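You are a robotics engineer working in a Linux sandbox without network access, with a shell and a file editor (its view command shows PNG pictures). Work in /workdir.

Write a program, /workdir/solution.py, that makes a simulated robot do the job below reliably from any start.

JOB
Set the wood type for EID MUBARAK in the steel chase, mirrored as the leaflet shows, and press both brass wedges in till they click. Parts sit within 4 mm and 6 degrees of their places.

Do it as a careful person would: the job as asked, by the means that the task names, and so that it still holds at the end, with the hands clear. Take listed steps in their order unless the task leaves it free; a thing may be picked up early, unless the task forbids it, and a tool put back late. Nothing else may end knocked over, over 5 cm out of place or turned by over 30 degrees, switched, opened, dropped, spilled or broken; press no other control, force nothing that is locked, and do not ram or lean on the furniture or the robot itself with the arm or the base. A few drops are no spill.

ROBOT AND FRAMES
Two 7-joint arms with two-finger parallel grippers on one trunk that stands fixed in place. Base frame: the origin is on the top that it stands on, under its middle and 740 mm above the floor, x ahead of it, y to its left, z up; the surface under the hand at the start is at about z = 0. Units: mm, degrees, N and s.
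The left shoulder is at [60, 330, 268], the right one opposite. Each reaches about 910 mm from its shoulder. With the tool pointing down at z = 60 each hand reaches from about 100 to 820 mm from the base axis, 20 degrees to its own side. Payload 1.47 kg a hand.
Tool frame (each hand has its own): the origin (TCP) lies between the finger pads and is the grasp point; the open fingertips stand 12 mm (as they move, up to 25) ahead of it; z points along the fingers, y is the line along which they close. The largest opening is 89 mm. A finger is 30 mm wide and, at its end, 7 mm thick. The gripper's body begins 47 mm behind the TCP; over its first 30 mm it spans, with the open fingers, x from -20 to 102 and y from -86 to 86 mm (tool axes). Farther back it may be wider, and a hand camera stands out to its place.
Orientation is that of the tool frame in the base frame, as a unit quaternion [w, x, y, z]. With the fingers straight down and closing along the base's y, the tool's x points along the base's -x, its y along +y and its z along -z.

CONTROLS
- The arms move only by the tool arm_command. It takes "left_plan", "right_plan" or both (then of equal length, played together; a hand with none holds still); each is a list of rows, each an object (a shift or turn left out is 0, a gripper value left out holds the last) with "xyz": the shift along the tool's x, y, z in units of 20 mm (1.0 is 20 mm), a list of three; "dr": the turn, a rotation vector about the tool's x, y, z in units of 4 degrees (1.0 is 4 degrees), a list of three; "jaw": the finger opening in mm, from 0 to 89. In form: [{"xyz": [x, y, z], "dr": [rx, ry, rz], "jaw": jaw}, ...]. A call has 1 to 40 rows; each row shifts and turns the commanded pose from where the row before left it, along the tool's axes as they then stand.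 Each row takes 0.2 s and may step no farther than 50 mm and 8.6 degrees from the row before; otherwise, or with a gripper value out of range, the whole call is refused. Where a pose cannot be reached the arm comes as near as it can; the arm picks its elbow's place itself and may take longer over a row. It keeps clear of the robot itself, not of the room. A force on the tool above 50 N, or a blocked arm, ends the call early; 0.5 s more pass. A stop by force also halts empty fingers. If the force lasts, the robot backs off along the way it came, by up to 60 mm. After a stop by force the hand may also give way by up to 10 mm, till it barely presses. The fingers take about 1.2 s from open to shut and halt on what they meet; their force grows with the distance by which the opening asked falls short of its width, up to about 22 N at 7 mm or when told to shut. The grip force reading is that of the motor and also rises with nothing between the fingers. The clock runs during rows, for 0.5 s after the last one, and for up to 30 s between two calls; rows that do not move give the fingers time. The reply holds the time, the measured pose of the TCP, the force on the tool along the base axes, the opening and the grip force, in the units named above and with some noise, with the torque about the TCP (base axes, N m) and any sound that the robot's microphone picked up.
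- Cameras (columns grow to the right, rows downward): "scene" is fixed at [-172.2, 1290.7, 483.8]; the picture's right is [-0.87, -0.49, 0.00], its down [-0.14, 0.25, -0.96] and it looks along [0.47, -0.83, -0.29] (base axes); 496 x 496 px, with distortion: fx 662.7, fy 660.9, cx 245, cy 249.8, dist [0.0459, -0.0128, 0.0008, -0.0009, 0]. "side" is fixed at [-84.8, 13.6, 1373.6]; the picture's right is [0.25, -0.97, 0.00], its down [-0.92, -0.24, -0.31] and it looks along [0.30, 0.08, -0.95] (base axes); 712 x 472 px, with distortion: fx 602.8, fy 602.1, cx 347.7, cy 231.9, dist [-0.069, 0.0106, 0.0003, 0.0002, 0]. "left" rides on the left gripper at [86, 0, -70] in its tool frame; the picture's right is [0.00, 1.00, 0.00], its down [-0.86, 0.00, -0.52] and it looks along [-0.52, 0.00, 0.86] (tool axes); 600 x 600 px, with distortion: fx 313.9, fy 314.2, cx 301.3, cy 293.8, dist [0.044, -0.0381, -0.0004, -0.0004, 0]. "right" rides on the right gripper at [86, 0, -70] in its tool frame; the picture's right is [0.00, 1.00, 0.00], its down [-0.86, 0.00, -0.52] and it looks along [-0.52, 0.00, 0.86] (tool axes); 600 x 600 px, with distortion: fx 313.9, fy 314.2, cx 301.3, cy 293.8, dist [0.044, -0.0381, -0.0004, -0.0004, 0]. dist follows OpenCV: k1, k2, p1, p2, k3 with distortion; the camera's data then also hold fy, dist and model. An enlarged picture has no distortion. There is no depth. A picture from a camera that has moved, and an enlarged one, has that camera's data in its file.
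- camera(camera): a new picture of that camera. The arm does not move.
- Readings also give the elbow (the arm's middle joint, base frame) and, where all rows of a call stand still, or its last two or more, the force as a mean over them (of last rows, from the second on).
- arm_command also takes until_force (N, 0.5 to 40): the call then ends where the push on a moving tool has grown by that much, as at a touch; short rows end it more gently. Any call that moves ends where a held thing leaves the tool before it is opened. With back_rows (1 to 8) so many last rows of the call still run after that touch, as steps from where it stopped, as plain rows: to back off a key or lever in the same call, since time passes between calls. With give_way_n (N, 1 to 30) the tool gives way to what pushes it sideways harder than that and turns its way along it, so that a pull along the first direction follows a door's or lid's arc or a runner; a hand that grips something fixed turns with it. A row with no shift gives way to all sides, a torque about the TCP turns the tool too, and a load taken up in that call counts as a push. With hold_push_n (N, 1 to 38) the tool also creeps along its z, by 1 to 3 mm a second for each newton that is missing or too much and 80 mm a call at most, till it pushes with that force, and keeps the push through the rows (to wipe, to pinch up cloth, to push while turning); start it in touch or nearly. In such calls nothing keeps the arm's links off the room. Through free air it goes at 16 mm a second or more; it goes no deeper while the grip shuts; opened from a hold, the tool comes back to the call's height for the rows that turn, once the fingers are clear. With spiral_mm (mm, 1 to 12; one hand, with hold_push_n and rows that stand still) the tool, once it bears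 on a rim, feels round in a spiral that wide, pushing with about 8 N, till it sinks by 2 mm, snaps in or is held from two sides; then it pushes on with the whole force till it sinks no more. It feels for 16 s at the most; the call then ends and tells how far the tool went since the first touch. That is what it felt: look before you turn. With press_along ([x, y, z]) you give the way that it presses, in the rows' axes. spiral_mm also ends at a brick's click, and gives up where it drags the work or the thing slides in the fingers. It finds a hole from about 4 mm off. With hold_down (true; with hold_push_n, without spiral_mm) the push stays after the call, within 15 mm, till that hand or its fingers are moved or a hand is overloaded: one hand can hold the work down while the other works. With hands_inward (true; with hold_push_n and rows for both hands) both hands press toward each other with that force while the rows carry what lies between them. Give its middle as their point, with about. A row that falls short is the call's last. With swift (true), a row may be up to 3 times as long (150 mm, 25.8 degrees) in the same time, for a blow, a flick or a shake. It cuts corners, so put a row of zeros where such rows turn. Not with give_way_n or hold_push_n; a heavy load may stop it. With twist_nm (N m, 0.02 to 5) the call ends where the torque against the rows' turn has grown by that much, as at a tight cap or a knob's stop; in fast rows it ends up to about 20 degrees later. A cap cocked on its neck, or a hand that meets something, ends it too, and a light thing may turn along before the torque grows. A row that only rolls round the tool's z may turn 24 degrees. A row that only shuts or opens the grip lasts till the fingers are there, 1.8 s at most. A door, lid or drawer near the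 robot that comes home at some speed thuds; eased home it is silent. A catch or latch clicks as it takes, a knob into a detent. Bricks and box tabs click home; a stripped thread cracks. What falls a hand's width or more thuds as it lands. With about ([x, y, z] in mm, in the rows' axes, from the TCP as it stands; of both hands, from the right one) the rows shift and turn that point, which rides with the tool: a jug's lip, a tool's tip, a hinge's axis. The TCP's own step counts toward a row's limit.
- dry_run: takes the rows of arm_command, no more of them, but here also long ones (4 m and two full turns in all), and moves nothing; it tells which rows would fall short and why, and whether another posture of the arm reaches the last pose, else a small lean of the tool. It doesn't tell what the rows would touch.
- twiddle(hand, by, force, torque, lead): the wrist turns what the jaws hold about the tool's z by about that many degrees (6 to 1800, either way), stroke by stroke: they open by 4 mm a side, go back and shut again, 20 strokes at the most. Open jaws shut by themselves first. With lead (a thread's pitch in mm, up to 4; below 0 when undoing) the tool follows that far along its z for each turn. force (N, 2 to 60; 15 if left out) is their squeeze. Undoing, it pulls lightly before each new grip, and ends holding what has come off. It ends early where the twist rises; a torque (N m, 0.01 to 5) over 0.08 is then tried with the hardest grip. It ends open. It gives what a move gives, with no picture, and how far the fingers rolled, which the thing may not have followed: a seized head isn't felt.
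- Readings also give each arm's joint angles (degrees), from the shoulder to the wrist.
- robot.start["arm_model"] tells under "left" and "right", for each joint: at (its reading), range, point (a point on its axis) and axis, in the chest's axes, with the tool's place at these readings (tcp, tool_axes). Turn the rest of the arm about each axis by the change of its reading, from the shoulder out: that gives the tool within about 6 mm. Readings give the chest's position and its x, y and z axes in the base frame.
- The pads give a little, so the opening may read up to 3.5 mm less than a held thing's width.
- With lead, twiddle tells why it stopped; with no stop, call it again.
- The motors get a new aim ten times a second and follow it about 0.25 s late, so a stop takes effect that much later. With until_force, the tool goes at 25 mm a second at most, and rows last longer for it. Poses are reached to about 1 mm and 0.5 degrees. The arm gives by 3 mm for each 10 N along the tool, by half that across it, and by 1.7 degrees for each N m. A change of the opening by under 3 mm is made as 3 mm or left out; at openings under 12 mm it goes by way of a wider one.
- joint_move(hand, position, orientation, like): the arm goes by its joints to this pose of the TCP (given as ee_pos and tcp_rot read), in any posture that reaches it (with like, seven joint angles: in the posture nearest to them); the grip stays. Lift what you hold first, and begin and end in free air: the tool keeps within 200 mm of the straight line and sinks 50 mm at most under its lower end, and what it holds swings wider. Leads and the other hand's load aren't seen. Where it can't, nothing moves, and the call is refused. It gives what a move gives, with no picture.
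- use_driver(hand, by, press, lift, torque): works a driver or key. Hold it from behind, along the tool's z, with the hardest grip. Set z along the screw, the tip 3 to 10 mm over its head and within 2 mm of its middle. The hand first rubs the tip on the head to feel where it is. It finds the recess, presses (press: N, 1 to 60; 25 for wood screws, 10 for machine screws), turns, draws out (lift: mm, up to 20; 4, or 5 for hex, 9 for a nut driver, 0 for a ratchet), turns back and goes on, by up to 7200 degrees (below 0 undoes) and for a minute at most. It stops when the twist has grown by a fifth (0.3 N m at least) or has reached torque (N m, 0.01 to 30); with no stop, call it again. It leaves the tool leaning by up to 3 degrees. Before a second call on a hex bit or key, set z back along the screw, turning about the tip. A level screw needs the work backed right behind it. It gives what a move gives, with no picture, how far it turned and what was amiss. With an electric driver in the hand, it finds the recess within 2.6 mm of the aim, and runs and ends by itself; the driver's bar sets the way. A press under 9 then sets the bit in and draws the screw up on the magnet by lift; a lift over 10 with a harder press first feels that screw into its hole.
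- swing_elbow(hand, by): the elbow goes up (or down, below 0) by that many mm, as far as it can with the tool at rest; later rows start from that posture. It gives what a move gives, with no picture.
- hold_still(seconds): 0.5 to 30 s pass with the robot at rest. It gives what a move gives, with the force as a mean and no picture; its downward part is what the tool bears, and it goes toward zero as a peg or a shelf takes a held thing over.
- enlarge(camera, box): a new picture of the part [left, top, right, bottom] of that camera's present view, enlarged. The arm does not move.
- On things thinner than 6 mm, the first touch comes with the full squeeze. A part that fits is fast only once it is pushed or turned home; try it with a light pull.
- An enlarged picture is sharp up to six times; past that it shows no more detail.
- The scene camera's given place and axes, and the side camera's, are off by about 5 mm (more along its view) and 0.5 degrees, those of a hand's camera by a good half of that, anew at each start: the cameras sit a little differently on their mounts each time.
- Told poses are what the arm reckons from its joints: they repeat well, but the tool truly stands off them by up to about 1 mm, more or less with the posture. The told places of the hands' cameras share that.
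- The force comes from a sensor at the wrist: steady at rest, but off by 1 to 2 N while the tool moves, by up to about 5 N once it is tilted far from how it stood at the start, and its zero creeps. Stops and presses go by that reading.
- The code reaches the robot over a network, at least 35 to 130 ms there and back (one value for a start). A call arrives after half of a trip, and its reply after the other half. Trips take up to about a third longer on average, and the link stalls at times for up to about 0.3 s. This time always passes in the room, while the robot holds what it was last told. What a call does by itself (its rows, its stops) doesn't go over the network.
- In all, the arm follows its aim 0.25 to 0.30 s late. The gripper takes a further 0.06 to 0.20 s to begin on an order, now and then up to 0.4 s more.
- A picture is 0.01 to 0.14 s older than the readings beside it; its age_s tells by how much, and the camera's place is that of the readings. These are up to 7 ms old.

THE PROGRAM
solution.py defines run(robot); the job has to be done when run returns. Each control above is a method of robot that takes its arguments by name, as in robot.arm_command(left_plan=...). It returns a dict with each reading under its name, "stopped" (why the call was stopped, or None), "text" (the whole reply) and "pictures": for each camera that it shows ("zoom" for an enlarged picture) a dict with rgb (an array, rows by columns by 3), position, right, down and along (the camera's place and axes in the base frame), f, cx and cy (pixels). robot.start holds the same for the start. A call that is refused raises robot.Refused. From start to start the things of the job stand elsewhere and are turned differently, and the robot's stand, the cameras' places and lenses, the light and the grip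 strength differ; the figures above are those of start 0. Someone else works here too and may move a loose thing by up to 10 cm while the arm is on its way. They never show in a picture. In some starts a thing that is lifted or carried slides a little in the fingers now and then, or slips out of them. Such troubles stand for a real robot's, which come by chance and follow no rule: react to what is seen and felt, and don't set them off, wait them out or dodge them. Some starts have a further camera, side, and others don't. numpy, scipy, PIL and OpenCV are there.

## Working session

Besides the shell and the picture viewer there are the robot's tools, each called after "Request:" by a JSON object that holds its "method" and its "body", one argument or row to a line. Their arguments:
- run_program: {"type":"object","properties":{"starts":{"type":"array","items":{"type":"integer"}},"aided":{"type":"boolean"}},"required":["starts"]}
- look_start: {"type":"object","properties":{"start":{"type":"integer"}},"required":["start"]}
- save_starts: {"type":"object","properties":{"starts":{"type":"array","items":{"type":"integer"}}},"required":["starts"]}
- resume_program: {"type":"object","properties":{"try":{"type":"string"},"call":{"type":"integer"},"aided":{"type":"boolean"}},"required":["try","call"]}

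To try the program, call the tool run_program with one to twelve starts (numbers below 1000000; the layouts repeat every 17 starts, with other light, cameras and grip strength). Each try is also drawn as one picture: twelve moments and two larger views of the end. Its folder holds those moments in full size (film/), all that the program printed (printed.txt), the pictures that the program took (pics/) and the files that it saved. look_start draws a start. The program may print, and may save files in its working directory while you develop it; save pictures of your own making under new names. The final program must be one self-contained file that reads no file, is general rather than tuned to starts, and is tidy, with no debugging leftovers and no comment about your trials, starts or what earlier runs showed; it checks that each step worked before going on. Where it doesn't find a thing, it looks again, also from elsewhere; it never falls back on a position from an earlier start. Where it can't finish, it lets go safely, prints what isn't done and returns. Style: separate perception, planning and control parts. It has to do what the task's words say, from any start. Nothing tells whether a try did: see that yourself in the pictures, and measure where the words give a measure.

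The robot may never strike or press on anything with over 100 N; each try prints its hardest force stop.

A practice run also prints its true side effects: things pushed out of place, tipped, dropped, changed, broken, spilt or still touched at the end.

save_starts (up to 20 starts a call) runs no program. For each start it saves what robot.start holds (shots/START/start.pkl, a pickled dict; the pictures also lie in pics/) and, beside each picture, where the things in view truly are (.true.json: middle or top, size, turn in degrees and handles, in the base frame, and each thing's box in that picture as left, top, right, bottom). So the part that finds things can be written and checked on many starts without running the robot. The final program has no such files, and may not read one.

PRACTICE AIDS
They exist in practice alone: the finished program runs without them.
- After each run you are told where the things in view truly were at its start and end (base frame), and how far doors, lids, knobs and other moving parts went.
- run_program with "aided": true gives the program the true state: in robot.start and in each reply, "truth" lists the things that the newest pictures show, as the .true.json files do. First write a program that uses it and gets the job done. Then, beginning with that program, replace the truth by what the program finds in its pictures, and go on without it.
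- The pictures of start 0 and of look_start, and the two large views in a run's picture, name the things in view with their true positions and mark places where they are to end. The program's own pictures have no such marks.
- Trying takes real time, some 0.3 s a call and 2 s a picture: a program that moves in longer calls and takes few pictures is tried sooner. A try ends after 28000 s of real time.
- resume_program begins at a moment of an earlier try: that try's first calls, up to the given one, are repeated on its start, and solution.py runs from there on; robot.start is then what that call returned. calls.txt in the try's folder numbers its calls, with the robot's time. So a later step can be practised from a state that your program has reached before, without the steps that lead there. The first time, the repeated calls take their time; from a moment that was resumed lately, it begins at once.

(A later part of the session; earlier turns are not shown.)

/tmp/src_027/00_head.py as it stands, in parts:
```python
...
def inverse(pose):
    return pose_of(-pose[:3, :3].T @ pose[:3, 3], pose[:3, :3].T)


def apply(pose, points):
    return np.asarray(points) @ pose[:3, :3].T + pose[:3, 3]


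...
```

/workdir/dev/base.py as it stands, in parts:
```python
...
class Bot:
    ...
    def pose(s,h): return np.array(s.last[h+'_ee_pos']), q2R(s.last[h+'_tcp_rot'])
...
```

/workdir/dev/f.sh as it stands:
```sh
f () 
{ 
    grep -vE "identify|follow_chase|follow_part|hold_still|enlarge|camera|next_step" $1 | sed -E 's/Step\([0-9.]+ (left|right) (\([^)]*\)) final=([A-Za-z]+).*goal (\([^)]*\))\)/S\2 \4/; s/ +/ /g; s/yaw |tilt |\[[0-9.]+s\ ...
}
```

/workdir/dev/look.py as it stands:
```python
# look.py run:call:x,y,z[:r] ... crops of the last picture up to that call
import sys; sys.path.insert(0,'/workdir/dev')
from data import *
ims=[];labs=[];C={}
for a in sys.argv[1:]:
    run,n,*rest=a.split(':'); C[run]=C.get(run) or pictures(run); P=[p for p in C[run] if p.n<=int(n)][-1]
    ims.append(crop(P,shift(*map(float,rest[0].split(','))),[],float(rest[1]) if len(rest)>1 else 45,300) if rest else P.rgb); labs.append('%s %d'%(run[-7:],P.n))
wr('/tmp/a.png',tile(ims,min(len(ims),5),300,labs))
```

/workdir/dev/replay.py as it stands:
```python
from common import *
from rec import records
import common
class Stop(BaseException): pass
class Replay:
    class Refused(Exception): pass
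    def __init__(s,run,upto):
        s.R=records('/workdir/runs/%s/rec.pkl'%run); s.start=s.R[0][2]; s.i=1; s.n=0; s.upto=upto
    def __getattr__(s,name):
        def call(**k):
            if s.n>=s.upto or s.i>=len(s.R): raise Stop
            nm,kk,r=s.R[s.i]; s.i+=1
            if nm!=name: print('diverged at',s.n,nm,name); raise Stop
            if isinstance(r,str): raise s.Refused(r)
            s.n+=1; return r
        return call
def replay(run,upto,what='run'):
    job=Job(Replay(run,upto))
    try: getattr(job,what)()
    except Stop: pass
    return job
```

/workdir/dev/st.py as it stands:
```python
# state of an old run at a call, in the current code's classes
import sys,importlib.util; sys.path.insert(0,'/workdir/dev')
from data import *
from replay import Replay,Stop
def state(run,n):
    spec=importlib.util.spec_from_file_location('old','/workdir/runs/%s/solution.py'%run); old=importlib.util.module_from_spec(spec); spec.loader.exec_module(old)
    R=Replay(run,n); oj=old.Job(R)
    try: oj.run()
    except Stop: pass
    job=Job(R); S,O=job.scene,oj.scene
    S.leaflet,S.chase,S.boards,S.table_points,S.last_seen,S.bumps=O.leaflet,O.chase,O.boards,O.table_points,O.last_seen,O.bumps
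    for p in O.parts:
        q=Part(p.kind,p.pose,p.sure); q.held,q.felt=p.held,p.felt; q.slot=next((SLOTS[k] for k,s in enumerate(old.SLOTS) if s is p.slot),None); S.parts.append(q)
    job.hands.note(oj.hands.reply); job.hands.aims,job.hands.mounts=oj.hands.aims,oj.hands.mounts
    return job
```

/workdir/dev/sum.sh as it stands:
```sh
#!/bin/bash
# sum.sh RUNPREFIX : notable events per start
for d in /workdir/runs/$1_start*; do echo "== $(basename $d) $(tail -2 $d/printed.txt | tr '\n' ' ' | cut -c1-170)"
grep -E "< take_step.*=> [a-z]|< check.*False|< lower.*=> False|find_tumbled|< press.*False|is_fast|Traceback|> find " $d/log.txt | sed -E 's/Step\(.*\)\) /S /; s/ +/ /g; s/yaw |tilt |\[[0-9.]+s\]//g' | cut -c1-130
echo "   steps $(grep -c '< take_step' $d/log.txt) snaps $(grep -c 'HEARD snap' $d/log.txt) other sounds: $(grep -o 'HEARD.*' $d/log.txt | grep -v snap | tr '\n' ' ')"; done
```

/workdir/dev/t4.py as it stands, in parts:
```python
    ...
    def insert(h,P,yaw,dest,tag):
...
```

Request:
{"method": "run_program", "body": {
  "starts": [44,45,46,47,48,49,50,51,52,53,54,55]
}}

```text
start 44: the program ran to its end; ended at 533 s after 373 calls; force stops 0; side effects: none; picture: runs/027_start44/film.png
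truly, at the start (base frame, mm): steel type chase middle [355.0, 2.0, 8.0], turned -88.0 degrees; crescent type block middle [472.0, -388.0, 12.0], turned -41.0 degrees; letter e type block middle [462.0, 243.0, 20.0], turned 152.0 degrees; letter i type block middle [395.0, -334.0, 12.0], turned 103.0 degrees; letter d type block middle [161.0, 80.0, 12.0], turned 100.0 degrees; star type block middle [130.0, 141.0, 12.0], turned -138.0 degrees; letter m type block middle [144.0, 8.0, 12.0], turned 109.0 degrees; letter u type block middle [236.0, 49.0, 12.0], turned -98.0 degrees; letter b type block middle [112.0, -71.0, 12.0], turned -169.0 degrees; letter a type block middle [209.0, -38.0, 12.0], turned -111.0 degrees; letter r type block middle [305.0, 320.0, 12.0], turned 155.0 degrees; letter a type block middle [232.0, -100.0, 12.0], turned 4.0 degrees; letter k type block middle [158.0, 249.0, 12.0], turned 57.0 degrees; brass wedge middle [414.0, 298.0, 10.0], turned 92.0 degrees; brass wedge middle [401.0, -192.0, 16.0], turned 43.0 degrees; type board middle [345.0, -238.0, 4.0], turned -90.0 degrees
truly, at the end (base frame, mm): steel type chase middle [355.0, 2.0, 8.0], turned -88.0 degrees; crescent type block middle [385.0, -52.0, 17.0], turned -88.0 degrees; letter e type block middle [384.0, -26.0, 17.0], turned -88.0 degrees; letter i type block middle [383.0, -8.0, 17.0], turned -88.0 degrees; letter d type block middle [382.0, 11.0, 17.0], turned -88.0 degrees; star type block middle [381.0, 41.0, 17.0], turned -88.0 degrees; letter m type block middle [330.0, -91.0, 17.0], turned -88.0 degrees; letter u type block middle [328.0, -59.0, 17.0], turned -88.0 degrees; letter b type block middle [328.0, -33.0, 17.0], turned -88.0 degrees; letter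 a type block middle [327.0, -6.0, 17.0], turned -88.0 degrees; letter r type block middle [326.0, 22.0, 17.0], turned -88.0 degrees; letter a type block middle [325.0, 49.0, 17.0], turned -88.0 degrees; letter k type block middle [324.0, 78.0, 17.0], turned -88.0 degrees; brass wedge middle [380.0, 66.0, 15.0], turned -88.0 degrees; brass wedge middle [323.0, 102.0, 15.0], turned -88.0 degrees; type board middle [345.0, -238.0, 4.0], turned -90.0 degrees
truly, parts that move: door lever turns from 0 (shut) to 40 (open) degrees: -0 at the start, -0 to -0 on the way, -0 at the end; light switch rocker turns from -7 (shut) to 7 (open) degrees: 7 at the start, 7 to 7 on the way, 7 at the end
Done: the type is set and both wedges are pressed home.
sim 533 s, real 811 s, 373 calls

start 45: the program ran to its end; ended at 576 s after 377 calls; force stops 0; side effects: none; picture: runs/027_start45/film.png
truly, at the start (base frame, mm): steel type chase middle [356.0, 0.0, 8.0], turned -87.0 degrees; crescent type block middle [476.0, -235.0, 20.0], turned 101.0 degrees; letter e type block middle [470.0, 64.0, 12.0], turned -44.0 degrees; letter i type block middle [439.0, -354.0, 12.0], turned 108.0 degrees; letter d type block middle [186.0, 97.0, 12.0], turned 85.0 degrees; star type block middle [230.0, 294.0, 18.0], turned -20.0 degrees; letter m type block middle [101.0, -76.0, 12.0], turned 77.0 degrees; letter u type block middle [445.0, 333.0, 12.0], turned 178.0 degrees; letter b type block middle [175.0, -1.0, 12.0], turned 29.0 degrees; letter a type block middle [355.0, -248.0, 20.0], turned 62.0 degrees; letter r type block middle [471.0, 226.0, 20.0], turned 12.0 degrees; letter a type block middle [472.0, -39.0, 12.0], turned 56.0 degrees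; letter k type block middle [356.0, 319.0, 12.0], turned -66.0 degrees; brass wedge middle [126.0, 157.0, 8.0], turned 27.0 degrees; brass wedge middle [432.0, -170.0, 16.0], turned 62.0 degrees; type leaflet middle [619.0, -10.0, 133.0], turned -90.0 degrees
truly, at the end (base frame, mm): steel type chase middle [356.0, -1.0, 8.0], turned -87.0 degrees; crescent type block middle [387.0, -54.0, 17.0], turned -87.0 degrees; letter e type block middle [386.0, -28.0, 17.0], turned -87.0 degrees; letter i type block middle [385.0, -10.0, 17.0], turned -87.0 degrees; letter d type block middle [384.0, 9.0, 17.0], turned -87.0 degrees; star type block middle [382.0, 39.0, 17.0], turned -87.0 degrees; letter m type block middle [333.0, -93.0, 17.0], turned -87.0 degrees; letter u type block middle [332.0, -62.0, 17.0], turned -87.0 degrees; letter b type block middle [330.0, -36.0, 17.0], turned -87.0 degrees; letter a type block middle [326.0, 46.0, 17.0], turned -87.0 degrees; letter r type block middle [327.0, 19.0, 17.0], turned -87.0 degrees; letter a type block middle [329.0, -9.0, 17.0], turned -87.0 degrees; letter k type block middle [324.0, 76.0, 17.0], turned -88.0 degrees; brass wedge middle [323.0, 99.0, 15.0], turned -88.0 degrees; brass wedge middle [381.0, 64.0, 15.0], turned -88.0 degrees; type board middle [366.0, -231.0, 4.0], turned -87.0 degrees
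Done: the type is set and both wedges are pressed home.
sim 576 s, real 934 s, 377 calls

start 46: the program ran to its end; ended at 520 s after 379 calls; force stops 0; side effects: none; picture: runs/027_start46/film.png
truly, at the start (base frame, mm): steel type chase middle [504.0, 412.0, 8.0], turned -44.0 degrees; crescent type block middle [266.0, 54.0, 12.0], turned -76.0 degrees; letter e type block middle [693.0, 633.0, 12.0], turned 89.0 degrees; letter i type block middle [625.0, 247.0, 12.0], turned -155.0 degrees; letter d type block middle [668.0, 295.0, 12.0], turned -119.0 degrees; star type block middle [608.0, 461.0, 20.0], turned 11.0 degrees; letter m type block middle [526.0, 225.0, 12.0], turned -119.0 degrees; letter u type block middle [324.0, 382.0, 12.0], turned -12.0 degrees; letter b type block middle [436.0, 95.0, 20.0], turned -15.0 degrees; letter a type block middle [234.0, 431.0, 12.0], turned -9.0 degrees; letter r type block middle [569.0, 172.0, 12.0], turned 89.0 degrees; letter a type block middle [434.0, 265.0, 12.0], turned -134.0 degrees; letter k type block middle [453.0, 628.0, 12.0], turned -141.0 degrees; brass wedge middle [640.0, 661.0, 8.0], turned 88.0 degrees; brass wedge middle [323.0, 220.0, 16.0], turned 111.0 degrees; type board middle [377.0, 138.0, 4.0], turned -139.0 degrees
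truly, at the end (base frame, mm): steel type chase middle [504.0, 412.0, 8.0], turned -44.0 degrees; crescent type block middle [563.0, 394.0, 17.0], turned -44.0 degrees; letter e type block middle [544.0, 412.0, 17.0], turned -44.0 degrees; letter i type block middle [532.0, 424.0, 17.0], turned 136.0 degrees; letter d type block middle [517.0, 438.0, 17.0], turned -44.0 degrees; star type block middle [496.0, 459.0, 17.0], turned -45.0 degrees; letter m type block middle [550.0, 328.0, 17.0], turned -44.0 degrees; letter u type block middle [528.0, 351.0, 17.0], turned -44.0 degrees; letter b type block middle [509.0, 369.0, 17.0], turned -44.0 degrees; letter a type block middle [450.0, 426.0, 17.0], turned -44.0 degrees; letter r type block middle [470.0, 407.0, 17.0], turned -44.0 degrees; letter a type block middle [490.0, 388.0, 17.0], turned -44.0 degrees; letter k type block middle [429.0, 447.0, 17.0], turned -44.0 degrees; brass wedge middle [479.0, 476.0, 15.0], turned -44.0 degrees; brass wedge middle [412.0, 463.0, 15.0], turned -44.0 degrees; type board middle [681.0, 476.0, 4.0], turned -135.0 degrees
Done: the type is set and both wedges are pressed home.
sim 520 s, real 768 s, 379 calls

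start 47: the program ran to its end; ended at 624 s after 417 calls; force stops 0; side effects: none; picture: runs/027_start47/film.png
truly, at the start (base frame, mm): steel type chase middle [345.0, 190.0, 8.0], turned -90.0 degrees; crescent type block middle [357.0, -155.0, 12.0], turned -17.0 degrees; letter e type block middle [203.0, 253.0, 12.0], turned -32.0 degrees; letter i type block middle [586.0, -65.0, 12.0], turned 155.0 degrees; letter d type block middle [212.0, 434.0, 20.0], turned 154.0 degrees; star type block middle [134.0, 459.0, 12.0], turned 73.0 degrees; letter m type block middle [252.0, -12.0, 20.0], turned -76.0 degrees; letter u type block middle [232.0, 518.0, 12.0], turned -97.0 degrees; letter b type block middle [313.0, 20.0, 20.0], turned 173.0 degrees; letter a type block middle [231.0, 165.0, 12.0], turned -35.0 degrees; letter r type block middle [476.0, 285.0, 12.0], turned 85.0 degrees; letter a type block middle [473.0, 23.0, 20.0], turned -72.0 degrees; letter k type block middle [418.0, 442.0, 20.0], turned 53.0 degrees; brass wedge middle [459.0, 227.0, 8.0], turned 154.0 degrees; brass wedge middle [229.0, 105.0, 8.0], turned 143.0 degrees; type board middle [345.0, -38.0, 4.0], turned -90.0 degrees
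truly, at the end (base frame, mm): steel type chase middle [345.0, 190.0, 8.0], turned -90.0 degrees; crescent type block middle [373.0, 135.0, 17.0], turned -90.0 degrees; letter e type block middle [373.0, 161.0, 17.0], turned -90.0 degrees; letter i type block middle [373.0, 179.0, 17.0], turned -90.0 degrees; letter d type block middle [373.0, 198.0, 17.0], turned -90.0 degrees; star type block middle [373.0, 228.0, 17.0], turned -90.0 degrees; letter m type block middle [317.0, 99.0, 17.0], turned -90.0 degrees; letter u type block middle [317.0, 130.0, 17.0], turned -90.0 degrees; letter b type block middle [317.0, 156.0, 17.0], turned -90.0 degrees; letter a type block middle [317.0, 183.0, 17.0], turned -90.0 degrees; letter r type block middle [317.0, 211.0, 17.0], turned -90.0 degrees; letter a type block middle [317.0, 239.0, 17.0], turned -90.0 degrees; letter k type block middle [317.0, 268.0, 17.0], turned -90.0 degrees; brass wedge middle [373.0, 253.0, 15.0], turned -90.0 degrees; brass wedge middle [317.0, 291.0, 15.0], turned -90.0 degrees; type board middle [341.0, 405.0, 4.0], turned -90.0 degrees
truly, parts that move: light switch rocker turns from -7 (shut) to 7 (open) degrees: 7 at the start, 7 to 7 on the way, 7 at the end
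Done: the type is set and both wedges are pressed home.
sim 623 s, real 905 s, 414 calls

start 48: the program ran to its end; ended at 660 s after 448 calls; force stops 0; side effects: none; picture: runs/027_start48/film.png
truly, at the start (base frame, mm): steel type chase middle [328.0, 182.0, 8.0], turned -90.0 degrees; crescent type block middle [216.0, 81.0, 12.0], turned -170.0 degrees; letter e type block middle [141.0, 508.0, 12.0], turned 95.0 degrees; letter i type block middle [396.0, -88.0, 20.0], turned 96.0 degrees; letter d type block middle [445.0, 285.0, 12.0], turned 136.0 degrees; star type block middle [531.0, 528.0, 12.0], turned -33.0 degrees; letter m type block middle [135.0, -136.0, 12.0], turned 176.0 degrees; letter u type block middle [193.0, 147.0, 12.0], turned 26.0 degrees; letter b type block middle [240.0, -5.0, 20.0], turned -163.0 degrees; letter a type block middle [305.0, -125.0, 15.0], turned -106.0 degrees; letter r type block middle [350.0, 446.0, 20.0], turned -10.0 degrees; letter a type block middle [321.0, -182.0, 12.0], turned 164.0 degrees; letter k type block middle [153.0, 227.0, 12.0], turned 124.0 degrees; brass wedge middle [533.0, 442.0, 8.0], turned 4.0 degrees; brass wedge middle [444.0, 91.0, 8.0], turned -150.0 degrees; type leaflet middle [617.0, 193.0, 133.0], turned -89.0 degrees
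truly, at the end (base frame, mm): steel type chase middle [328.0, 182.0, 8.0], turned -90.0 degrees; crescent type block middle [356.0, 126.0, 17.0], turned -90.0 degrees; letter e type block middle [356.0, 153.0, 17.0], turned -90.0 degrees; letter i type block middle [356.0, 171.0, 17.0], turned -90.0 degrees; letter d type block middle [356.0, 190.0, 17.0], turned -90.0 degrees; star type block middle [356.0, 220.0, 17.0], turned -90.0 degrees; letter m type block middle [299.0, 90.0, 17.0], turned -90.0 degrees; letter u type block middle [300.0, 122.0, 17.0], turned -90.0 degrees; letter b type block middle [300.0, 148.0, 17.0], turned -90.0 degrees; letter a type block middle [300.0, 175.0, 17.0], turned -90.0 degrees; letter r type block middle [300.0, 203.0, 17.0], turned -90.0 degrees; letter a type block middle [300.0, 230.0, 17.0], turned -90.0 degrees; letter k type block middle [300.0, 260.0, 17.0], turned -90.0 degrees; brass wedge middle [300.0, 283.0, 15.0], turned -90.0 degrees; brass wedge middle [356.0, 245.0, 15.0], turned -90.0 degrees; type board middle [345.0, -38.0, 4.0], turned -90.0 degrees
Done: the type is set and both wedges are pressed home.
sim 660 s, real 1015 s, 448 calls

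start 49: the program ran to its end; ended at 687 s after 433 calls; force stops 0; side effects: none; picture: runs/027_start49/film.png
truly, at the start (base frame, mm): steel type chase middle [344.0, 206.0, 8.0], turned 2.0 degrees; crescent type block middle [310.0, 79.0, 12.0], turned 90.0 degrees; letter e type block middle [188.0, 406.0, 12.0], turned -38.0 degrees; letter i type block middle [272.0, -138.0, 12.0], turned 105.0 degrees; letter d type block middle [134.0, 225.0, 12.0], turned 124.0 degrees; star type block middle [112.0, 471.0, 12.0], turned 124.0 degrees; letter m type block middle [136.0, -29.0, 12.0], turned 82.0 degrees; letter u type block middle [285.0, 532.0, 12.0], turned 173.0 degrees; letter b type block middle [250.0, -75.0, 20.0], turned 139.0 degrees; letter a type block middle [489.0, -43.0, 16.0], turned 6.0 degrees; letter r type block middle [412.0, 502.0, 16.0], turned -15.0 degrees; letter a type block middle [380.0, -130.0, 12.0], turned 23.0 degrees; letter k type block middle [273.0, 473.0, 20.0], turned -107.0 degrees; brass wedge middle [307.0, 335.0, 10.0], turned -113.0 degrees; brass wedge middle [129.0, 54.0, 8.0], turned -147.0 degrees; type board middle [345.0, -38.0, 4.0], turned -90.0 degrees
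truly, at the end (base frame, mm): steel type chase middle [344.0, 206.0, 8.0], turned 2.0 degrees; crescent type block middle [399.0, 236.0, 17.0], turned 2.0 degrees; letter e type block middle [372.0, 236.0, 17.0], turned 2.0 degrees; letter i type block middle [355.0, 234.0, 17.0], turned 2.0 degrees; letter d type block middle [335.0, 234.0, 17.0], turned 2.0 degrees; star type block middle [305.0, 233.0, 17.0], turned 2.0 degrees; letter m type block middle [437.0, 181.0, 17.0], turned 2.0 degrees; letter u type block middle [405.0, 180.0, 17.0], turned 2.0 degrees; letter b type block middle [379.0, 179.0, 17.0], turned 2.0 degrees; letter a type block middle [352.0, 179.0, 17.0], turned 2.0 degrees; letter r type block middle [325.0, 177.0, 17.0], turned 2.0 degrees; letter a type block middle [297.0, 177.0, 17.0], turned 2.0 degrees; letter k type block middle [268.0, 176.0, 17.0], turned 2.0 degrees; brass wedge middle [280.0, 232.0, 15.0], turned 2.0 degrees; brass wedge middle [244.0, 175.0, 15.0], turned -178.0 degrees; type leaflet middle [602.0, 218.0, 133.0], turned -93.0 degrees
Done: the type is set and both wedges are pressed home.
sim 687 s, real 987 s, 432 calls

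start 50: the program ran to its end; ended at 292 s after 175 calls; force stops 0; side effects: none; picture: runs/027_start50/film.png
truly, at the start (base frame, mm): steel type chase middle [367.0, 27.0, 8.0], turned -179.0 degrees; crescent type block middle [455.0, -111.0, 12.0], turned -173.0 degrees; letter e type block middle [549.0, 295.0, 12.0], turned -99.0 degrees; letter i type block middle [94.0, -197.0, 12.0], turned -79.0 degrees; letter d type block middle [486.0, 144.0, 15.0], turned 162.0 degrees; star type block middle [364.0, 296.0, 17.0], turned -179.0 degrees; letter m type block middle [333.0, -119.0, 12.0], turned -113.0 degrees; letter u type block middle [126.0, 149.0, 12.0], turned 45.0 degrees; letter b type block middle [219.0, -329.0, 15.0], turned -159.0 degrees; letter a type block middle [252.0, -118.0, 12.0], turned 105.0 degrees; letter r type block middle [160.0, 224.0, 12.0], turned -3.0 degrees; letter a type block middle [170.0, 41.0, 12.0], turned 115.0 degrees; letter k type block middle [374.0, 229.0, 20.0], turned -87.0 degrees; brass wedge middle [479.0, 249.0, 15.0], turned 0.0 degrees; brass wedge middle [346.0, -298.0, 16.0], turned 28.0 degrees; type board middle [354.0, -246.0, 4.0], turned -84.0 degrees
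truly, at the end (base frame, mm): steel type chase middle [367.0, 27.0, 8.0], turned -179.0 degrees; crescent type block middle [312.0, -2.0, 17.0], turned -179.0 degrees; letter e type block middle [339.0, -2.0, 17.0], turned -179.0 degrees; letter i type block middle [356.0, -1.0, 17.0], turned 1.0 degrees; letter d type block middle [377.0, -1.0, 17.0], turned -179.0 degrees; star type block middle [407.0, 0.0, 17.0], turned -179.0 degrees; letter m type block middle [333.0, -119.0, 12.0], turned -113.0 degrees; letter u type block middle [126.0, 149.0, 12.0], turned 45.0 degrees; letter b type block middle [219.0, -329.0, 15.0], turned -159.0 degrees; letter a type block middle [252.0, -118.0, 12.0], turned 105.0 degrees; letter r type block middle [160.0, 224.0, 12.0], turned -3.0 degrees; letter a type block middle [170.0, 41.0, 12.0], turned 115.0 degrees; letter k type block middle [374.0, 229.0, 20.0], turned -87.0 degrees; brass wedge middle [617.0, 242.0, 10.0], turned 88.0 degrees; brass wedge middle [346.0, -298.0, 16.0], turned 28.0 degrees; type board middle [345.0, 218.0, 4.0], turned -90.0 degrees
Not finished: the wedge could not be set (not in its place: wedge, M, U, B, A, R, A, K, wedge; wedges pressed home: 0 of 2).
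sim 292 s, real 502 s, 175 calls

start 51: the program ran to its end; ended at 620 s after 404 calls; force stops 0; side effects: none; picture: runs/027_start51/film.png
truly, at the start (base frame, mm): steel type chase middle [264.0, 226.0, 8.0], turned 4.0 degrees; crescent type block middle [524.0, -71.0, 12.0], turned 82.0 degrees; letter e type block middle [130.0, 420.0, 12.0], turned 151.0 degrees; letter i type block middle [335.0, -202.0, 12.0], turned 22.0 degrees; letter d type block middle [315.0, 347.0, 20.0], turned -38.0 degrees; star type block middle [458.0, 395.0, 20.0], turned 93.0 degrees; letter m type block middle [406.0, -23.0, 20.0], turned -110.0 degrees; letter u type block middle [518.0, 507.0, 12.0], turned -161.0 degrees; letter b type block middle [279.0, 84.0, 12.0], turned 96.0 degrees; letter a type block middle [468.0, 93.0, 12.0], turned 140.0 degrees; letter r type block middle [444.0, 181.0, 12.0], turned -58.0 degrees; letter a type block middle [425.0, -93.0, 20.0], turned 131.0 degrees; letter k type block middle [293.0, 388.0, 20.0], turned -4.0 degrees; brass wedge middle [341.0, 527.0, 8.0], turned 80.0 degrees; brass wedge middle [458.0, 256.0, 8.0], turned 166.0 degrees; type leaflet middle [619.0, 190.0, 133.0], turned -90.0 degrees
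truly, at the end (base frame, mm): steel type chase middle [264.0, 226.0, 8.0], turned 4.0 degrees; crescent type block middle [317.0, 258.0, 17.0], turned 4.0 degrees; letter e type block middle [290.0, 256.0, 17.0], turned 4.0 degrees; letter i type block middle [273.0, 254.0, 17.0], turned 4.0 degrees; letter d type block middle [254.0, 253.0, 17.0], turned 4.0 degrees; star type block middle [224.0, 251.0, 17.0], turned 4.0 degrees; letter m type block middle [357.0, 205.0, 17.0], turned 5.0 degrees; letter u type block middle [326.0, 202.0, 17.0], turned 5.0 degrees; letter b type block middle [300.0, 201.0, 17.0], turned 5.0 degrees; letter a type block middle [273.0, 199.0, 17.0], turned 5.0 degrees; letter r type block middle [245.0, 196.0, 17.0], turned 5.0 degrees; letter a type block middle [218.0, 194.0, 17.0], turned 5.0 degrees; letter k type block middle [189.0, 192.0, 17.0], turned 5.0 degrees; brass wedge middle [165.0, 190.0, 15.0], turned 5.0 degrees; brass wedge middle [199.0, 249.0, 15.0], turned 4.0 degrees; type board middle [347.0, -40.0, 4.0], turned -91.0 degrees
Done: the type is set and both wedges are pressed home.
sim 620 s, real 1009 s, 398 calls

start 52: the program ran to its end; ended at 856 s after 561 calls; force stops 0; side effects: none; picture: runs/027_start52/film.png
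truly, at the start (base frame, mm): steel type chase middle [329.0, 98.0, 8.0], turned -92.0 degrees; crescent type block middle [458.0, -8.0, 12.0], turned 17.0 degrees; letter e type block middle [473.0, 420.0, 16.0], turned 123.0 degrees; letter i type block middle [435.0, 181.0, 12.0], turned 121.0 degrees; letter d type block middle [193.0, 173.0, 12.0], turned -97.0 degrees; star type block middle [116.0, 138.0, 12.0], turned 154.0 degrees; letter m type block middle [338.0, -266.0, 12.0], turned -129.0 degrees; letter u type block middle [396.0, 333.0, 20.0], turned 173.0 degrees; letter b type block middle [527.0, -170.0, 12.0], turned 78.0 degrees; letter a type block middle [244.0, -181.0, 20.0], turned 93.0 degrees; letter r type block middle [262.0, 421.0, 20.0], turned 118.0 degrees; letter a type block middle [455.0, 81.0, 12.0], turned -115.0 degrees; letter k type block middle [201.0, -8.0, 12.0], turned 123.0 degrees; brass wedge middle [434.0, 278.0, 16.0], turned 65.0 degrees; brass wedge middle [492.0, 196.0, 8.0], turned 19.0 degrees; type board middle [329.0, -152.0, 4.0], turned -89.0 degrees
truly, at the end (base frame, mm): steel type chase middle [329.0, 98.0, 8.0], turned -92.0 degrees; crescent type block middle [356.0, 42.0, 17.0], turned -92.0 degrees; letter e type block middle [356.0, 68.0, 17.0], turned -92.0 degrees; letter i type block middle [357.0, 86.0, 17.0], turned -92.0 degrees; letter d type block middle [357.0, 105.0, 17.0], turned -92.0 degrees; star type block middle [359.0, 135.0, 17.0], turned -92.0 degrees; letter m type block middle [298.0, 8.0, 17.0], turned -92.0 degrees; letter u type block middle [299.0, 39.0, 17.0], turned -92.0 degrees; letter b type block middle [300.0, 65.0, 17.0], turned -92.0 degrees; letter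 a type block middle [303.0, 147.0, 17.0], turned -92.0 degrees; letter r type block middle [303.0, 120.0, 17.0], turned -92.0 degrees; letter a type block middle [301.0, 92.0, 17.0], turned -92.0 degrees; letter k type block middle [305.0, 177.0, 17.0], turned -92.0 degrees; brass wedge middle [305.0, 200.0, 15.0], turned -92.0 degrees; brass wedge middle [360.0, 160.0, 15.0], turned 88.0 degrees; type board middle [329.0, -152.0, 4.0], turned -89.0 degrees
Done: the type is set and both wedges are pressed home.
sim 856 s, real 1264 s, 558 calls

start 53: the program ran to its end; ended at 635 s after 408 calls; force stops 0; side effects: none; picture: runs/027_start53/film.png
truly, at the start (base frame, mm): steel type chase middle [379.0, -12.0, 8.0], turned -103.0 degrees; crescent type block middle [170.0, -296.0, 12.0], turned -76.0 degrees; letter e type block middle [330.0, 194.0, 20.0], turned -152.0 degrees; letter i type block middle [179.0, -78.0, 12.0], turned -151.0 degrees; letter d type block middle [179.0, 144.0, 12.0], turned -167.0 degrees; star type block middle [513.0, 326.0, 12.0], turned 72.0 degrees; letter m type block middle [222.0, 21.0, 12.0], turned 71.0 degrees; letter u type block middle [148.0, 254.0, 12.0], turned -50.0 degrees; letter b type block middle [241.0, -39.0, 12.0], turned 68.0 degrees; letter a type block middle [495.0, -264.0, 16.0], turned -29.0 degrees; letter r type block middle [565.0, 249.0, 12.0], turned -156.0 degrees; letter a type block middle [126.0, -19.0, 12.0], turned -42.0 degrees; letter k type block middle [463.0, 253.0, 20.0], turned 109.0 degrees; brass wedge middle [227.0, 242.0, 16.0], turned -51.0 degrees; brass wedge middle [273.0, -310.0, 16.0], turned 166.0 degrees; type leaflet middle [619.0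, -10.0, 133.0], turned -90.0 degrees
truly, at the end (base frame, mm): steel type chase middle [379.0, -12.0, 8.0], turned -103.0 degrees; crescent type block middle [394.0, -72.0, 17.0], turned -103.0 degrees; letter e type block middle [400.0, -46.0, 17.0], turned -103.0 degrees; letter i type block middle [404.0, -29.0, 17.0], turned 77.0 degrees; letter d type block middle [408.0, -10.0, 17.0], turned -103.0 degrees; star type block middle [415.0, 19.0, 17.0], turned -103.0 degrees; letter m type block middle [331.0, -94.0, 17.0], turned -103.0 degrees; letter u type block middle [338.0, -64.0, 17.0], turned -103.0 degrees; letter b type block middle [344.0, -38.0, 17.0], turned -103.0 degrees; letter a type block middle [363.0, 42.0, 17.0], turned -103.0 degrees; letter r type block middle [357.0, 15.0, 17.0], turned -103.0 degrees; letter a type block middle [350.0, -12.0, 17.0], turned -103.0 degrees; letter k type block middle [369.0, 71.0, 17.0], turned -103.0 degrees; brass wedge middle [421.0, 43.0, 15.0], turned -104.0 degrees; brass wedge middle [375.0, 93.0, 15.0], turned -103.0 degrees; type board middle [350.0, -253.0, 4.0], turned -87.0 degrees
Done: the type is set and both wedges are pressed home.
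sim 635 s, real 1025 s, 408 calls

start 54: the program ran to its end; ended at 567 s after 396 calls; force stops 0; side effects: none; picture: runs/027_start54/film.png
truly, at the start (base frame, mm): steel type chase middle [330.0, 1.0, 8.0], turned -88.0 degrees; crescent type block middle [185.0, 8.0, 12.0], turned 84.0 degrees; letter e type block middle [429.0, 318.0, 20.0], turned 48.0 degrees; letter i type block middle [468.0, -187.0, 12.0], turned 176.0 degrees; letter d type block middle [150.0, 79.0, 12.0], turned 171.0 degrees; star type block middle [207.0, 133.0, 12.0], turned 124.0 degrees; letter m type block middle [376.0, -372.0, 12.0], turned -25.0 degrees; letter u type block middle [135.0, 266.0, 12.0], turned 58.0 degrees; letter b type block middle [380.0, -293.0, 20.0], turned -42.0 degrees; letter a type block middle [281.0, -199.0, 20.0], turned -38.0 degrees; letter r type block middle [439.0, 89.0, 12.0], turned -173.0 degrees; letter a type block middle [306.0, -292.0, 20.0], turned 84.0 degrees; letter k type block middle [452.0, 262.0, 20.0], turned -167.0 degrees; brass wedge middle [212.0, -62.0, 8.0], turned 21.0 degrees; brass wedge middle [459.0, -53.0, 8.0], turned -93.0 degrees; type leaflet middle [619.0, -10.0, 133.0], turned -90.0 degrees
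truly, at the end (base frame, mm): steel type chase middle [330.0, 1.0, 8.0], turned -88.0 degrees; crescent type block middle [360.0, -54.0, 17.0], turned -88.0 degrees; letter e type block middle [359.0, -27.0, 17.0], turned -88.0 degrees; letter i type block middle [359.0, -10.0, 17.0], turned -88.0 degrees; letter d type block middle [358.0, 10.0, 17.0], turned -88.0 degrees; star type block middle [357.0, 39.0, 17.0], turned -88.0 degrees; letter m type block middle [305.0, -91.0, 17.0], turned -88.0 degrees; letter u type block middle [304.0, -60.0, 17.0], turned -88.0 degrees; letter b type block middle [303.0, -34.0, 17.0], turned -88.0 degrees; letter a type block middle [303.0, -7.0, 17.0], turned -88.0 degrees; letter r type block middle [301.0, 21.0, 17.0], turned -88.0 degrees; letter a type block middle [301.0, 48.0, 17.0], turned -88.0 degrees; letter k type block middle [299.0, 77.0, 17.0], turned -88.0 degrees; brass wedge middle [299.0, 101.0, 15.0], turned -88.0 degrees; brass wedge middle [356.0, 65.0, 15.0], turned -88.0 degrees; type board middle [343.0, 261.0, 4.0], turned -91.0 degrees
Done: the type is set and both wedges are pressed home.
sim 567 s, real 871 s, 396 calls

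start 55: the program ran to its end; ended at 566 s after 369 calls; force stops 0; side effects: none; picture: runs/027_start55/film.png
truly, at the start (base frame, mm): steel type chase middle [345.0, -10.0, 8.0], turned -90.0 degrees; crescent type block middle [519.0, -300.0, 12.0], turned -26.0 degrees; letter e type block middle [193.0, -7.0, 12.0], turned 90.0 degrees; letter i type block middle [165.0, -98.0, 12.0], turned -52.0 degrees; letter d type block middle [416.0, 315.0, 12.0], turned -48.0 degrees; star type block middle [465.0, 104.0, 12.0], turned 144.0 degrees; letter m type block middle [150.0, -244.0, 12.0], turned 80.0 degrees; letter u type block middle [485.0, 177.0, 17.0], turned 127.0 degrees; letter b type block middle [232.0, -115.0, 12.0], turned -146.0 degrees; letter a type block middle [325.0, -211.0, 20.0], turned 116.0 degrees; letter r type block middle [237.0, 329.0, 12.0], turned 166.0 degrees; letter a type block middle [262.0, -326.0, 16.0], turned -123.0 degrees; letter k type block middle [95.0, 143.0, 12.0], turned 123.0 degrees; brass wedge middle [184.0, 116.0, 8.0], turned 114.0 degrees; brass wedge middle [392.0, -297.0, 16.0], turned -99.0 degrees; type leaflet middle [615.0, -13.0, 133.0], turned -90.0 degrees
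truly, at the end (base frame, mm): steel type chase middle [345.0, -10.0, 8.0], turned -90.0 degrees; crescent type block middle [373.0, -65.0, 17.0], turned -90.0 degrees; letter e type block middle [373.0, -39.0, 17.0], turned -90.0 degrees; letter i type block middle [373.0, -21.0, 17.0], turned 90.0 degrees; letter d type block middle [373.0, -2.0, 17.0], turned -90.0 degrees; star type block middle [373.0, 28.0, 17.0], turned -90.0 degrees; letter m type block middle [317.0, -101.0, 17.0], turned -90.0 degrees; letter u type block middle [317.0, -70.0, 17.0], turned -90.0 degrees; letter b type block middle [317.0, -44.0, 17.0], turned -90.0 degrees; letter a type block middle [317.0, -17.0, 17.0], turned -90.0 degrees; letter r type block middle [317.0, 11.0, 17.0], turned -90.0 degrees; letter a type block middle [317.0, 38.0, 17.0], turned -90.0 degrees; letter k type block middle [317.0, 68.0, 17.0], turned -90.0 degrees; brass wedge middle [373.0, 53.0, 15.0], turned -90.0 degrees; brass wedge middle [317.0, 91.0, 15.0], turned -90.0 degrees; type board middle [345.0, -238.0, 4.0], turned -90.0 degrees
Done: the type is set and both wedges are pressed home.
sim 566 s, real 891 s, 369 calls
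```

```bash
cd /workdir; source dev/f.sh; grep -n "fill slot:wedge" runs/027_start50/log.txt | head; f runs/027_start50/log.txt 128 180 210
```

```text
338: 122  156.8 > fill slot:wedge
 128 173.4 . arm left n=1 jaw=47.0 [515.9, 248.8, 106.3] o=46.8 F [-0.3, -0.3, -0.3] q [5, 24, 4, 104, 2, 74, 72] 
 129 176.9 . arm left n=3 [488.3, 250.3, 39.4] o=46.8 F [-0.4, -0.3, -0.5] q [5, 27, 4, 112, 2, 63, 72] 
 130 178.3 . arm left n=1 jaw=24.0 [488.5, 250.5, 41.1] o=33.6 F [0.2, -0.3, 0.3] q [5, 27, 4, 113, 3, 63, 71] 
 131 179.3 . arm left n=2 [488.7, 249.7, 88.0] o=33.6 F [-0.2, -0.2, -1.3] q [5, 22, 4, 111, 3, 70, 71] 
 131 179.3 < pick wedge(478.1 249.7 63.4 1.4 100.4) S(1, 90, 0) (544.0 256.0 7.5 44.7 90.0)   
 133 181.6 . arm left n=7 [544.1, 256.2, 78.6] o=33.6 F [-0.3, 0.1, -1.0] q [12, 16, -4, 123, 2, 40, 116] 
 133 181.6 < carry left wedge(544.0 256.0 51.5 -121.3 90.0) (544.0 256.0 78.9 108.5 180.0) (544.0 256.0 34.9 108.5 180.0) => True  
 135 182.8 < follow_held pic wedge(544.2 255.6 49.7 -138.3 89.9) (544.1 256.3 78.5 108.4 179.8) => True  
 136 186.4 . arm left n=14 [543.7, 257.1, 36.2] o=33.6 F [-1.4, -0.3, 1.1] q [12, 21, -4, 124, 2, 34, 116] 
 136 186.4 < lower wedge(544.0 256.0 6.5 50.3 90.0) S(1, 90, 0) (544.0 256.0 7.5 44.7 90.0) (544.0 256.8 36.3 108.9 179.6) => True  
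 136 186.4 < put wedge(544.0 256.0 6.5 50.3 90.0) S(1, 90, 0) (544.0 256.0 7.5 44.7 90.0) => True  
 137 187.4 . arm left n=1 jaw=41.6 [543.9, 256.7, 35.8] o=42.0 F [-0.4, -0.1, -0.3] q [12, 22, -4, 124, 3, 34, 115] 
 138 188.6 . arm left n=3 [543.7, 256.6, 99.8] o=42.0 F [-0.5, -0.2, -0.8] q [13, 14, -4, 123, 2, 44, 116] 
 140 189.8 < take_step wedge(543.8 256.0 7.5 66.8 90.6) S(1, 90, 0) (544.0 256.0 7.5 44.7 90.0)   
 140 189.8 < misfit wedge(543.8 256.0 7.5 66.8 90.6) slot:wedge => [[-118.1, -251.6, -6.0] 110.22]  
 140 189.8 > take_step wedge(543.8 256.0 7.5 66.8 90.6) S(1, 60, 0) (544.0 256.0 10.5 89.7 0.0)
 141 193.7 . joi left n=0 [526.4, 307.8, 93.2] o=42.0 F [-0.3, -0.3, -0.3] q [-12, 10, 5, 132, 47, 42, 65] 
 141 193.7 < travel left [-14.1, 10.4, 6.9, 132.1, 46.6, 41.4, 65.1] (526.5 308.2 92.8 109.5 149.4) => True  
 145 196.2 . arm left n=1 jaw=47.0 [526.5, 308.0, 92.9] o=46.8 F [-0.3, -0.3, -0.4] q [-12, 10, 5, 132, 47, 41, 65] 
 146 199.7 . arm left n=3 [538.3, 272.6, 30.9] o=46.8 F [-0.1, 0.0, -0.1] q [-10, 21, 9, 130, 55, 32, 59] 
 147 201.1 . arm left n=1 jaw=24.0 [538.2, 272.5, 30.8] o=33.6 F [-0.1, -0.1, 0.0] q [-10, 21, 9, 130, 55, 32, 59] 
 148 202.2 . arm left n=2 [537.2, 273.5, 80.3] o=33.6 F [-0.2, 0.0, -1.1] q [-9, 13, 7, 131, 49, 38, 66] 
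 148 202.2 < pick wedge(543.8 255.3 56.6 75.7 90.8) S(1, 60, 0) (544.0 256.0 10.5 89.7 0.0)   
 150 208.6 . arm left n=28 [543.6, 279.4, 73.5] o=33.6 F [-0.2, -0.4, -0.7] q [-82, 83, 75, 116, -26, 53, -88] 
 150 208.6 < carry left wedge(544.0 256.0 54.5 89.7 0.0) (544.1 279.5 72.7 -90.3 120.0) (544.1 279.5 28.7 -90.3 120.0) => True  
 152 209.8 < follow_held pic wedge(544.2 255.8 54.3 89.4 1.4) (544.1 279.6 73.0 -90.6 120.0) => True  
 153 213.5 . arm left n=14 [543.5, 280.0, 26.9] o=33.6 F [0.0, -0.1, -0.9] q [-80, 87, 70, 114, -27, 52, -92] 
 153 213.5 < lower wedge(544.0 256.0 9.5 89.7 0.0) S(1, 60, 0) (544.0 256.0 10.5 89.7 0.0) (543.8 280.2 28.6 -90.4 118.5) => True  
 153 213.5 < put wedge(544.0 256.0 9.5 89.7 0.0) S(1, 60, 0) (544.0 256.0 10.5 89.7 0.0) => True  
 154 214.7 . arm left n=1 jaw=41.6 [543.8, 279.7, 27.1] o=41.7 F [0.0, 0.0, -0.3] q [-80, 87, 71, 114, -27, 52, -93] 
 155 215.9 . arm left n=3 [542.8, 279.8, 91.4] o=41.7 F [-0.3, -0.4, -0.5] q [-83, 83, 77, 116, -24, 55, -88] 
 157 217.1 < take_step wedge(543.8 256.1 10.2 89.4 0.7) S(1, 60, 0) (544.0 256.0 10.5 89.7 0.0)   
 157 217.1 < misfit wedge(543.8 256.1 10.2 89.4 0.7) slot:wedge => [[-118.1, -251.7, -3.4] 88.15]  
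 157 217.1 > take_step wedge(543.8 256.1 10.2 89.4 0.7) S(1, 0, 0) (431.1 2.0 14.4 -178.8 0.2)
 158 219.2 . joi left n=0 [504.6, 382.4, 142.9] o=41.7 F [-0.1, 0.1, -0.2] q [-97, 45, 75, 126, 12, 53, -60] 
 159 221.0 . joi left n=0 [458.0, 449.2, 62.3] o=41.7 F [-0.3, -0.3, -0.4] q [-49, 23, 33, 119, -10, 62, -81] 
 160 222.4 . joi left n=0 [543.7, 245.4, 109.2] o=41.7 F [-0.3, -0.1, -0.1] q [-17, 15, 28, 121, -11, 46, -73] 
 160 222.4 < travel left [-17.5, 14.9, 28.8, 121.2, -10.7, 46.4, -72.8] (543.9 245.0 109.5 -90.6 179.3) => True  
 164 224.9 . arm left n=1 jaw=47.0 [543.6, 245.1, 109.4] o=46.8 F [-0.3, 0.0, -0.2] q [-17, 15, 28, 121, -10, 46, -73] 
 165 228.3 . arm left n=3 [543.7, 246.0, 37.7] o=46.8 F [0.1, -0.5, -0.3] q [-14, 23, 24, 124, -18, 36, -68] 
 166 229.6 . arm left n=1 jaw=24.0 [543.7, 246.0, 37.8] o=23.5 F [0.2, -0.4, -0.2] q [-14, 23, 24, 124, -18, 36, -68] 
 166 229.6 < forget wedge(544.0 256.3 10.9 89.5 0.7)   
 167 230.8 . arm left n=1 jaw=47.0 [543.6, 246.0, 37.7] o=46.8 F [0.1, -0.4, -0.2] q [-14, 23, 24, 124, -18, 36, -68] 
 168 232.0 . arm left n=3 [543.1, 245.2, 109.7] o=46.8 F [-0.2, -0.4, -0.3] q [-17, 14, 28, 122, -10, 46, -73] 
 168 232.0 < pick wedge(544.0 256.3 10.9 89.5 0.7) S(1, 0, 0) (431.1 2.0 14.4 -178.8 0.2) => missed  
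 168 232.0 < take_step wedge(544.0 256.3 10.9 89.5 0.7) S(1, 0, 0) (431.1 2.0 14.4 -178.8 0.2) => missed  
 168 232.0 > find_parts wedge
 168 232.0 > look_round wedge [544.0, 256.3, 10.9] 6
 169 233.5 . joi left n=0 [516.9, 229.5, 136.8] o=46.8 F [0.1, -0.7, 0.4] q [-22, 4, 40, 132, -24, 40, -100] 
 169 233.5 < travel left [-26.9, 3.8, 43.9, 132.1, -24.7, 40.6, -100.0] (516.7 229.7 136.6 -135.0 165.0) => True  
 171 234.7 < look_round wedge [544.0, 256.3, 10.9] 6 => True  
 171 234.7 < find_parts wedge   
 171 234.7 < misfit wedge(617.7 242.6 10.2 88.6 0.0) slot:wedge => [[-191.6, -236.6, -3.5] 87.42]  
 172 262.8 . joi left n=0 [572.2, 314.1, 138.2] o=46.8 F [-0.1, 0.1, -0.5] q [-32, 17, 32, 115, 3, 51, -93] 
 172 262.8 < travel left [-35.3, 17.2, 35.4, 115.0, 1.4, 51.0, -92.0] (572.4 313.7 137.9 -90.0 169.0) => True  
 174 264.0 < misfit wedge(618.0 242.9 10.2 88.8 0.0) slot:wedge => [[-191.9, -236.9, -3.5] 87.60]  
 175 291.9 . arm left n=1 [572.7, 313.8, 149.9] o=46.8 F [-0.3, -0.6, -0.3] q [-32, 16, 32, 114, 3, 53, -93] 
```

```bash
cd /workdir && dev/sum.sh 027
```

```text
== 027_start44 Done: the type is set and both wedges are pressed home. sim 533 s, real 811 s, 373 calls 
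 39 41.4 > find fn
 317 448.6 < take_step K(158.2 250.3 11.6 56.9 0.0) S => unreachable  
 324 461.0 < take_step K(157.5 248.7 11.6 56.7 0.0) S => missed  
   steps 18 snaps 2 other sounds: 
== 027_start45 Done: the type is set and both wedges are pressed home. sim 576 s, real 934 s, 377 calls 
 36 42.1 > find fn
   steps 17 snaps 2 other sounds: 
== 027_start46 Done: the type is set and both wedges are pressed home. sim 520 s, real 768 s, 379 calls 
 32 42.8 > find fn
 118 160.8 < lower star(491.7 459.8 58.1 -44.7 0.6) S (491.6 460.7 43.7 -44.5 178.8) => False  
 122 164.1 < take_step star(491.7 459.8 58.1 -44.7 0.6) S => lost  
 129 173.5 < take_step star(492.4 463.3 16.5 -44.5 0.0) S => missed  
 235 318.1 < take_step B(435.9 94.0 60.5 -15.2 0.0) S => lost  
   steps 19 snaps 2 other sounds: 
== 027_start47 Done: the type is set and both wedges are pressed home. sim 623 s, real 905 s, 414 calls 
 32 35.0 > find fn
 78 99.8 < take_step I(586.1 -63.9 11.5 155.0 0.0) S => missed  
 216 306.8 < take_step wedge(372.3 252.6 15.4 -89.9 0.0) S => elsewhere  
   steps 20 snaps 2 other sounds: 
== 027_start48 Done: the type is set and both wedges are pressed home. sim 660 s, real 1015 s, 448 calls 
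 33 33.3 > find fn
 69 88.8 > find fn None
   steps 19 snaps 2 other sounds: 
== 027_start49 Done: the type is set and both wedges are pressed home. sim 687 s, real 987 s, 432 calls 
 28 32.0 > find fn
 90 136.0 < take_step D(133.9 224.7 11.6 123.7 0.0) S => unreachable  
 274 442.2 < take_step R(411.8 502.8 15.9 -15.3 16.8) S => elsewhere  
 367 585.6 < take_step wedge(160.6 78.8 59.6 -67.1 1.1) S => lost  
 399 639.9 < take_step wedge(160.8 79.8 11.1 -12.4 0.1) S => missed  
   steps 22 snaps 2 other sounds: 
== 027_start50 Not finished: the wedge could not be set (not in its place: wedge, M, U, B, A, R, A, K, wedge; wedges pressed home: 0 of 2). sim 292 s, real 502 s, 175 calls 
 29 32.6 > find fn
 168 232.0 < take_step wedge(544.0 256.3 10.9 89.5 0.7) S => missed  
   steps 8 snaps 0 other sounds: 
== 027_start51 Done: the type is set and both wedges are pressed home. sim 620 s, real 1009 s, 398 calls 
 28 29.5 > find fn
   steps 18 snaps 2 other sounds: 
== 027_start52 Done: the type is set and both wedges are pressed home. sim 856 s, real 1264 s, 558 calls 
 33 42.6 > find fn
 137 189.8 < take_step E(357.4 73.8 18.4 -92.0 0.4) S => missed  
 143 197.2 < take_step E(357.6 74.7 16.6 -92.0 0.0) S => missed  
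 149 205.0 < take_step E(357.5 75.1 16.7 -92.0 0.0) S => missed  
 181 247.4 < take_step I(371.8 109.4 59.1 -127.0 0.7) S => lost  
 184 250.7 < find_tumbled pic I [371.8, 109.4, 59.1] 108 => None  
 264 392.5 < take_step I(447.3 -20.2 19.5 -92.5 0.0) S => missed  
 345 525.1 < take_step wedge(357.9 154.8 54.5 -121.8 89.9) S => lost  
   steps 29 snaps 2 other sounds: 
== 027_start53 Done: the type is set and both wedges are pressed home. sim 635 s, real 1025 s, 408 calls 
 30 32.1 > find fn
   steps 19 snaps 2 other sounds: 
== 027_start54 Done: the type is set and both wedges are pressed home. sim 567 s, real 871 s, 396 calls 
 32 39.0 > find fn
 247 352.4 < take_step B(305.5 -28.2 22.8 -88.2 0.5) S => lost  
 277 397.4 < take_step A(281.1 -199.3 19.6 -38.1 0.0) S => missed  
   steps 20 snaps 2 other sounds: 
== 027_start55 Done: the type is set and both wedges are pressed home. sim 566 s, real 891 s, 369 calls 
 31 34.5 > find fn
 271 411.4 < take_step A(258.5 -329.0 17.1 -120.3 16.4) S => elsewhere  
   steps 17 snaps 2 other sounds: 
```

```bash
cd /workdir && python3 dev/look.py 027_start50:157 027_start50:163 027_start50:171 027_start50:174; grep -E "find_leaflet" runs/027_start50/log.txt | cut -c1-200; cat > /tmp/t.py <<'E'
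import sys; sys.path.insert(0,'/workdir/dev')
from st import *
job=state('027_start50',175); S=job.scene
print(S.leaflet.round(1)); w=[p for p in S.parts if p.kind=='wedge']
for p in w: print(p.pose.round(2),apply(inverse(S.leaflet),p.pose[:3,3]))
pickle.dump((S.leaflet,),open('/tmp/l.pkl','wb'))
E
python3 /tmp/t.py
```

```text
   0    0.0   < find_leaflet => [pic pic] [1.3s] Traceback (most recent call last):
  File "/tmp/t.py", line 3, in <module>
    job=state('027_start50',175); S=job.scene
  File "/workdir/dev/st.py", line 8, in state
    try: oj.run()
         ~~~~~~^^
  File "/workdir/runs/027_start50/solution.py", line 2455, in run
    self.set_line(line)
    ~~~~~~~~~~~~~^^^^^^
  File "/workdir/runs/027_start50/solution.py", line 2449, in set_line
    self.fill(empty[0])
    ~~~~~~~~~^^^^^^^^^^
  File "/workdir/runs/027_start50/solution.py", line 2510, in g
    try: r = f(self, *a, **k)
             ~^^^^^^^^^^^^^^^
  File "/workdir/runs/027_start50/solution.py", line 2408, in fill
    raise CannotFinish("the " + slot.kind + " could not be set")
old.CannotFinish: the wedge could not be set
```

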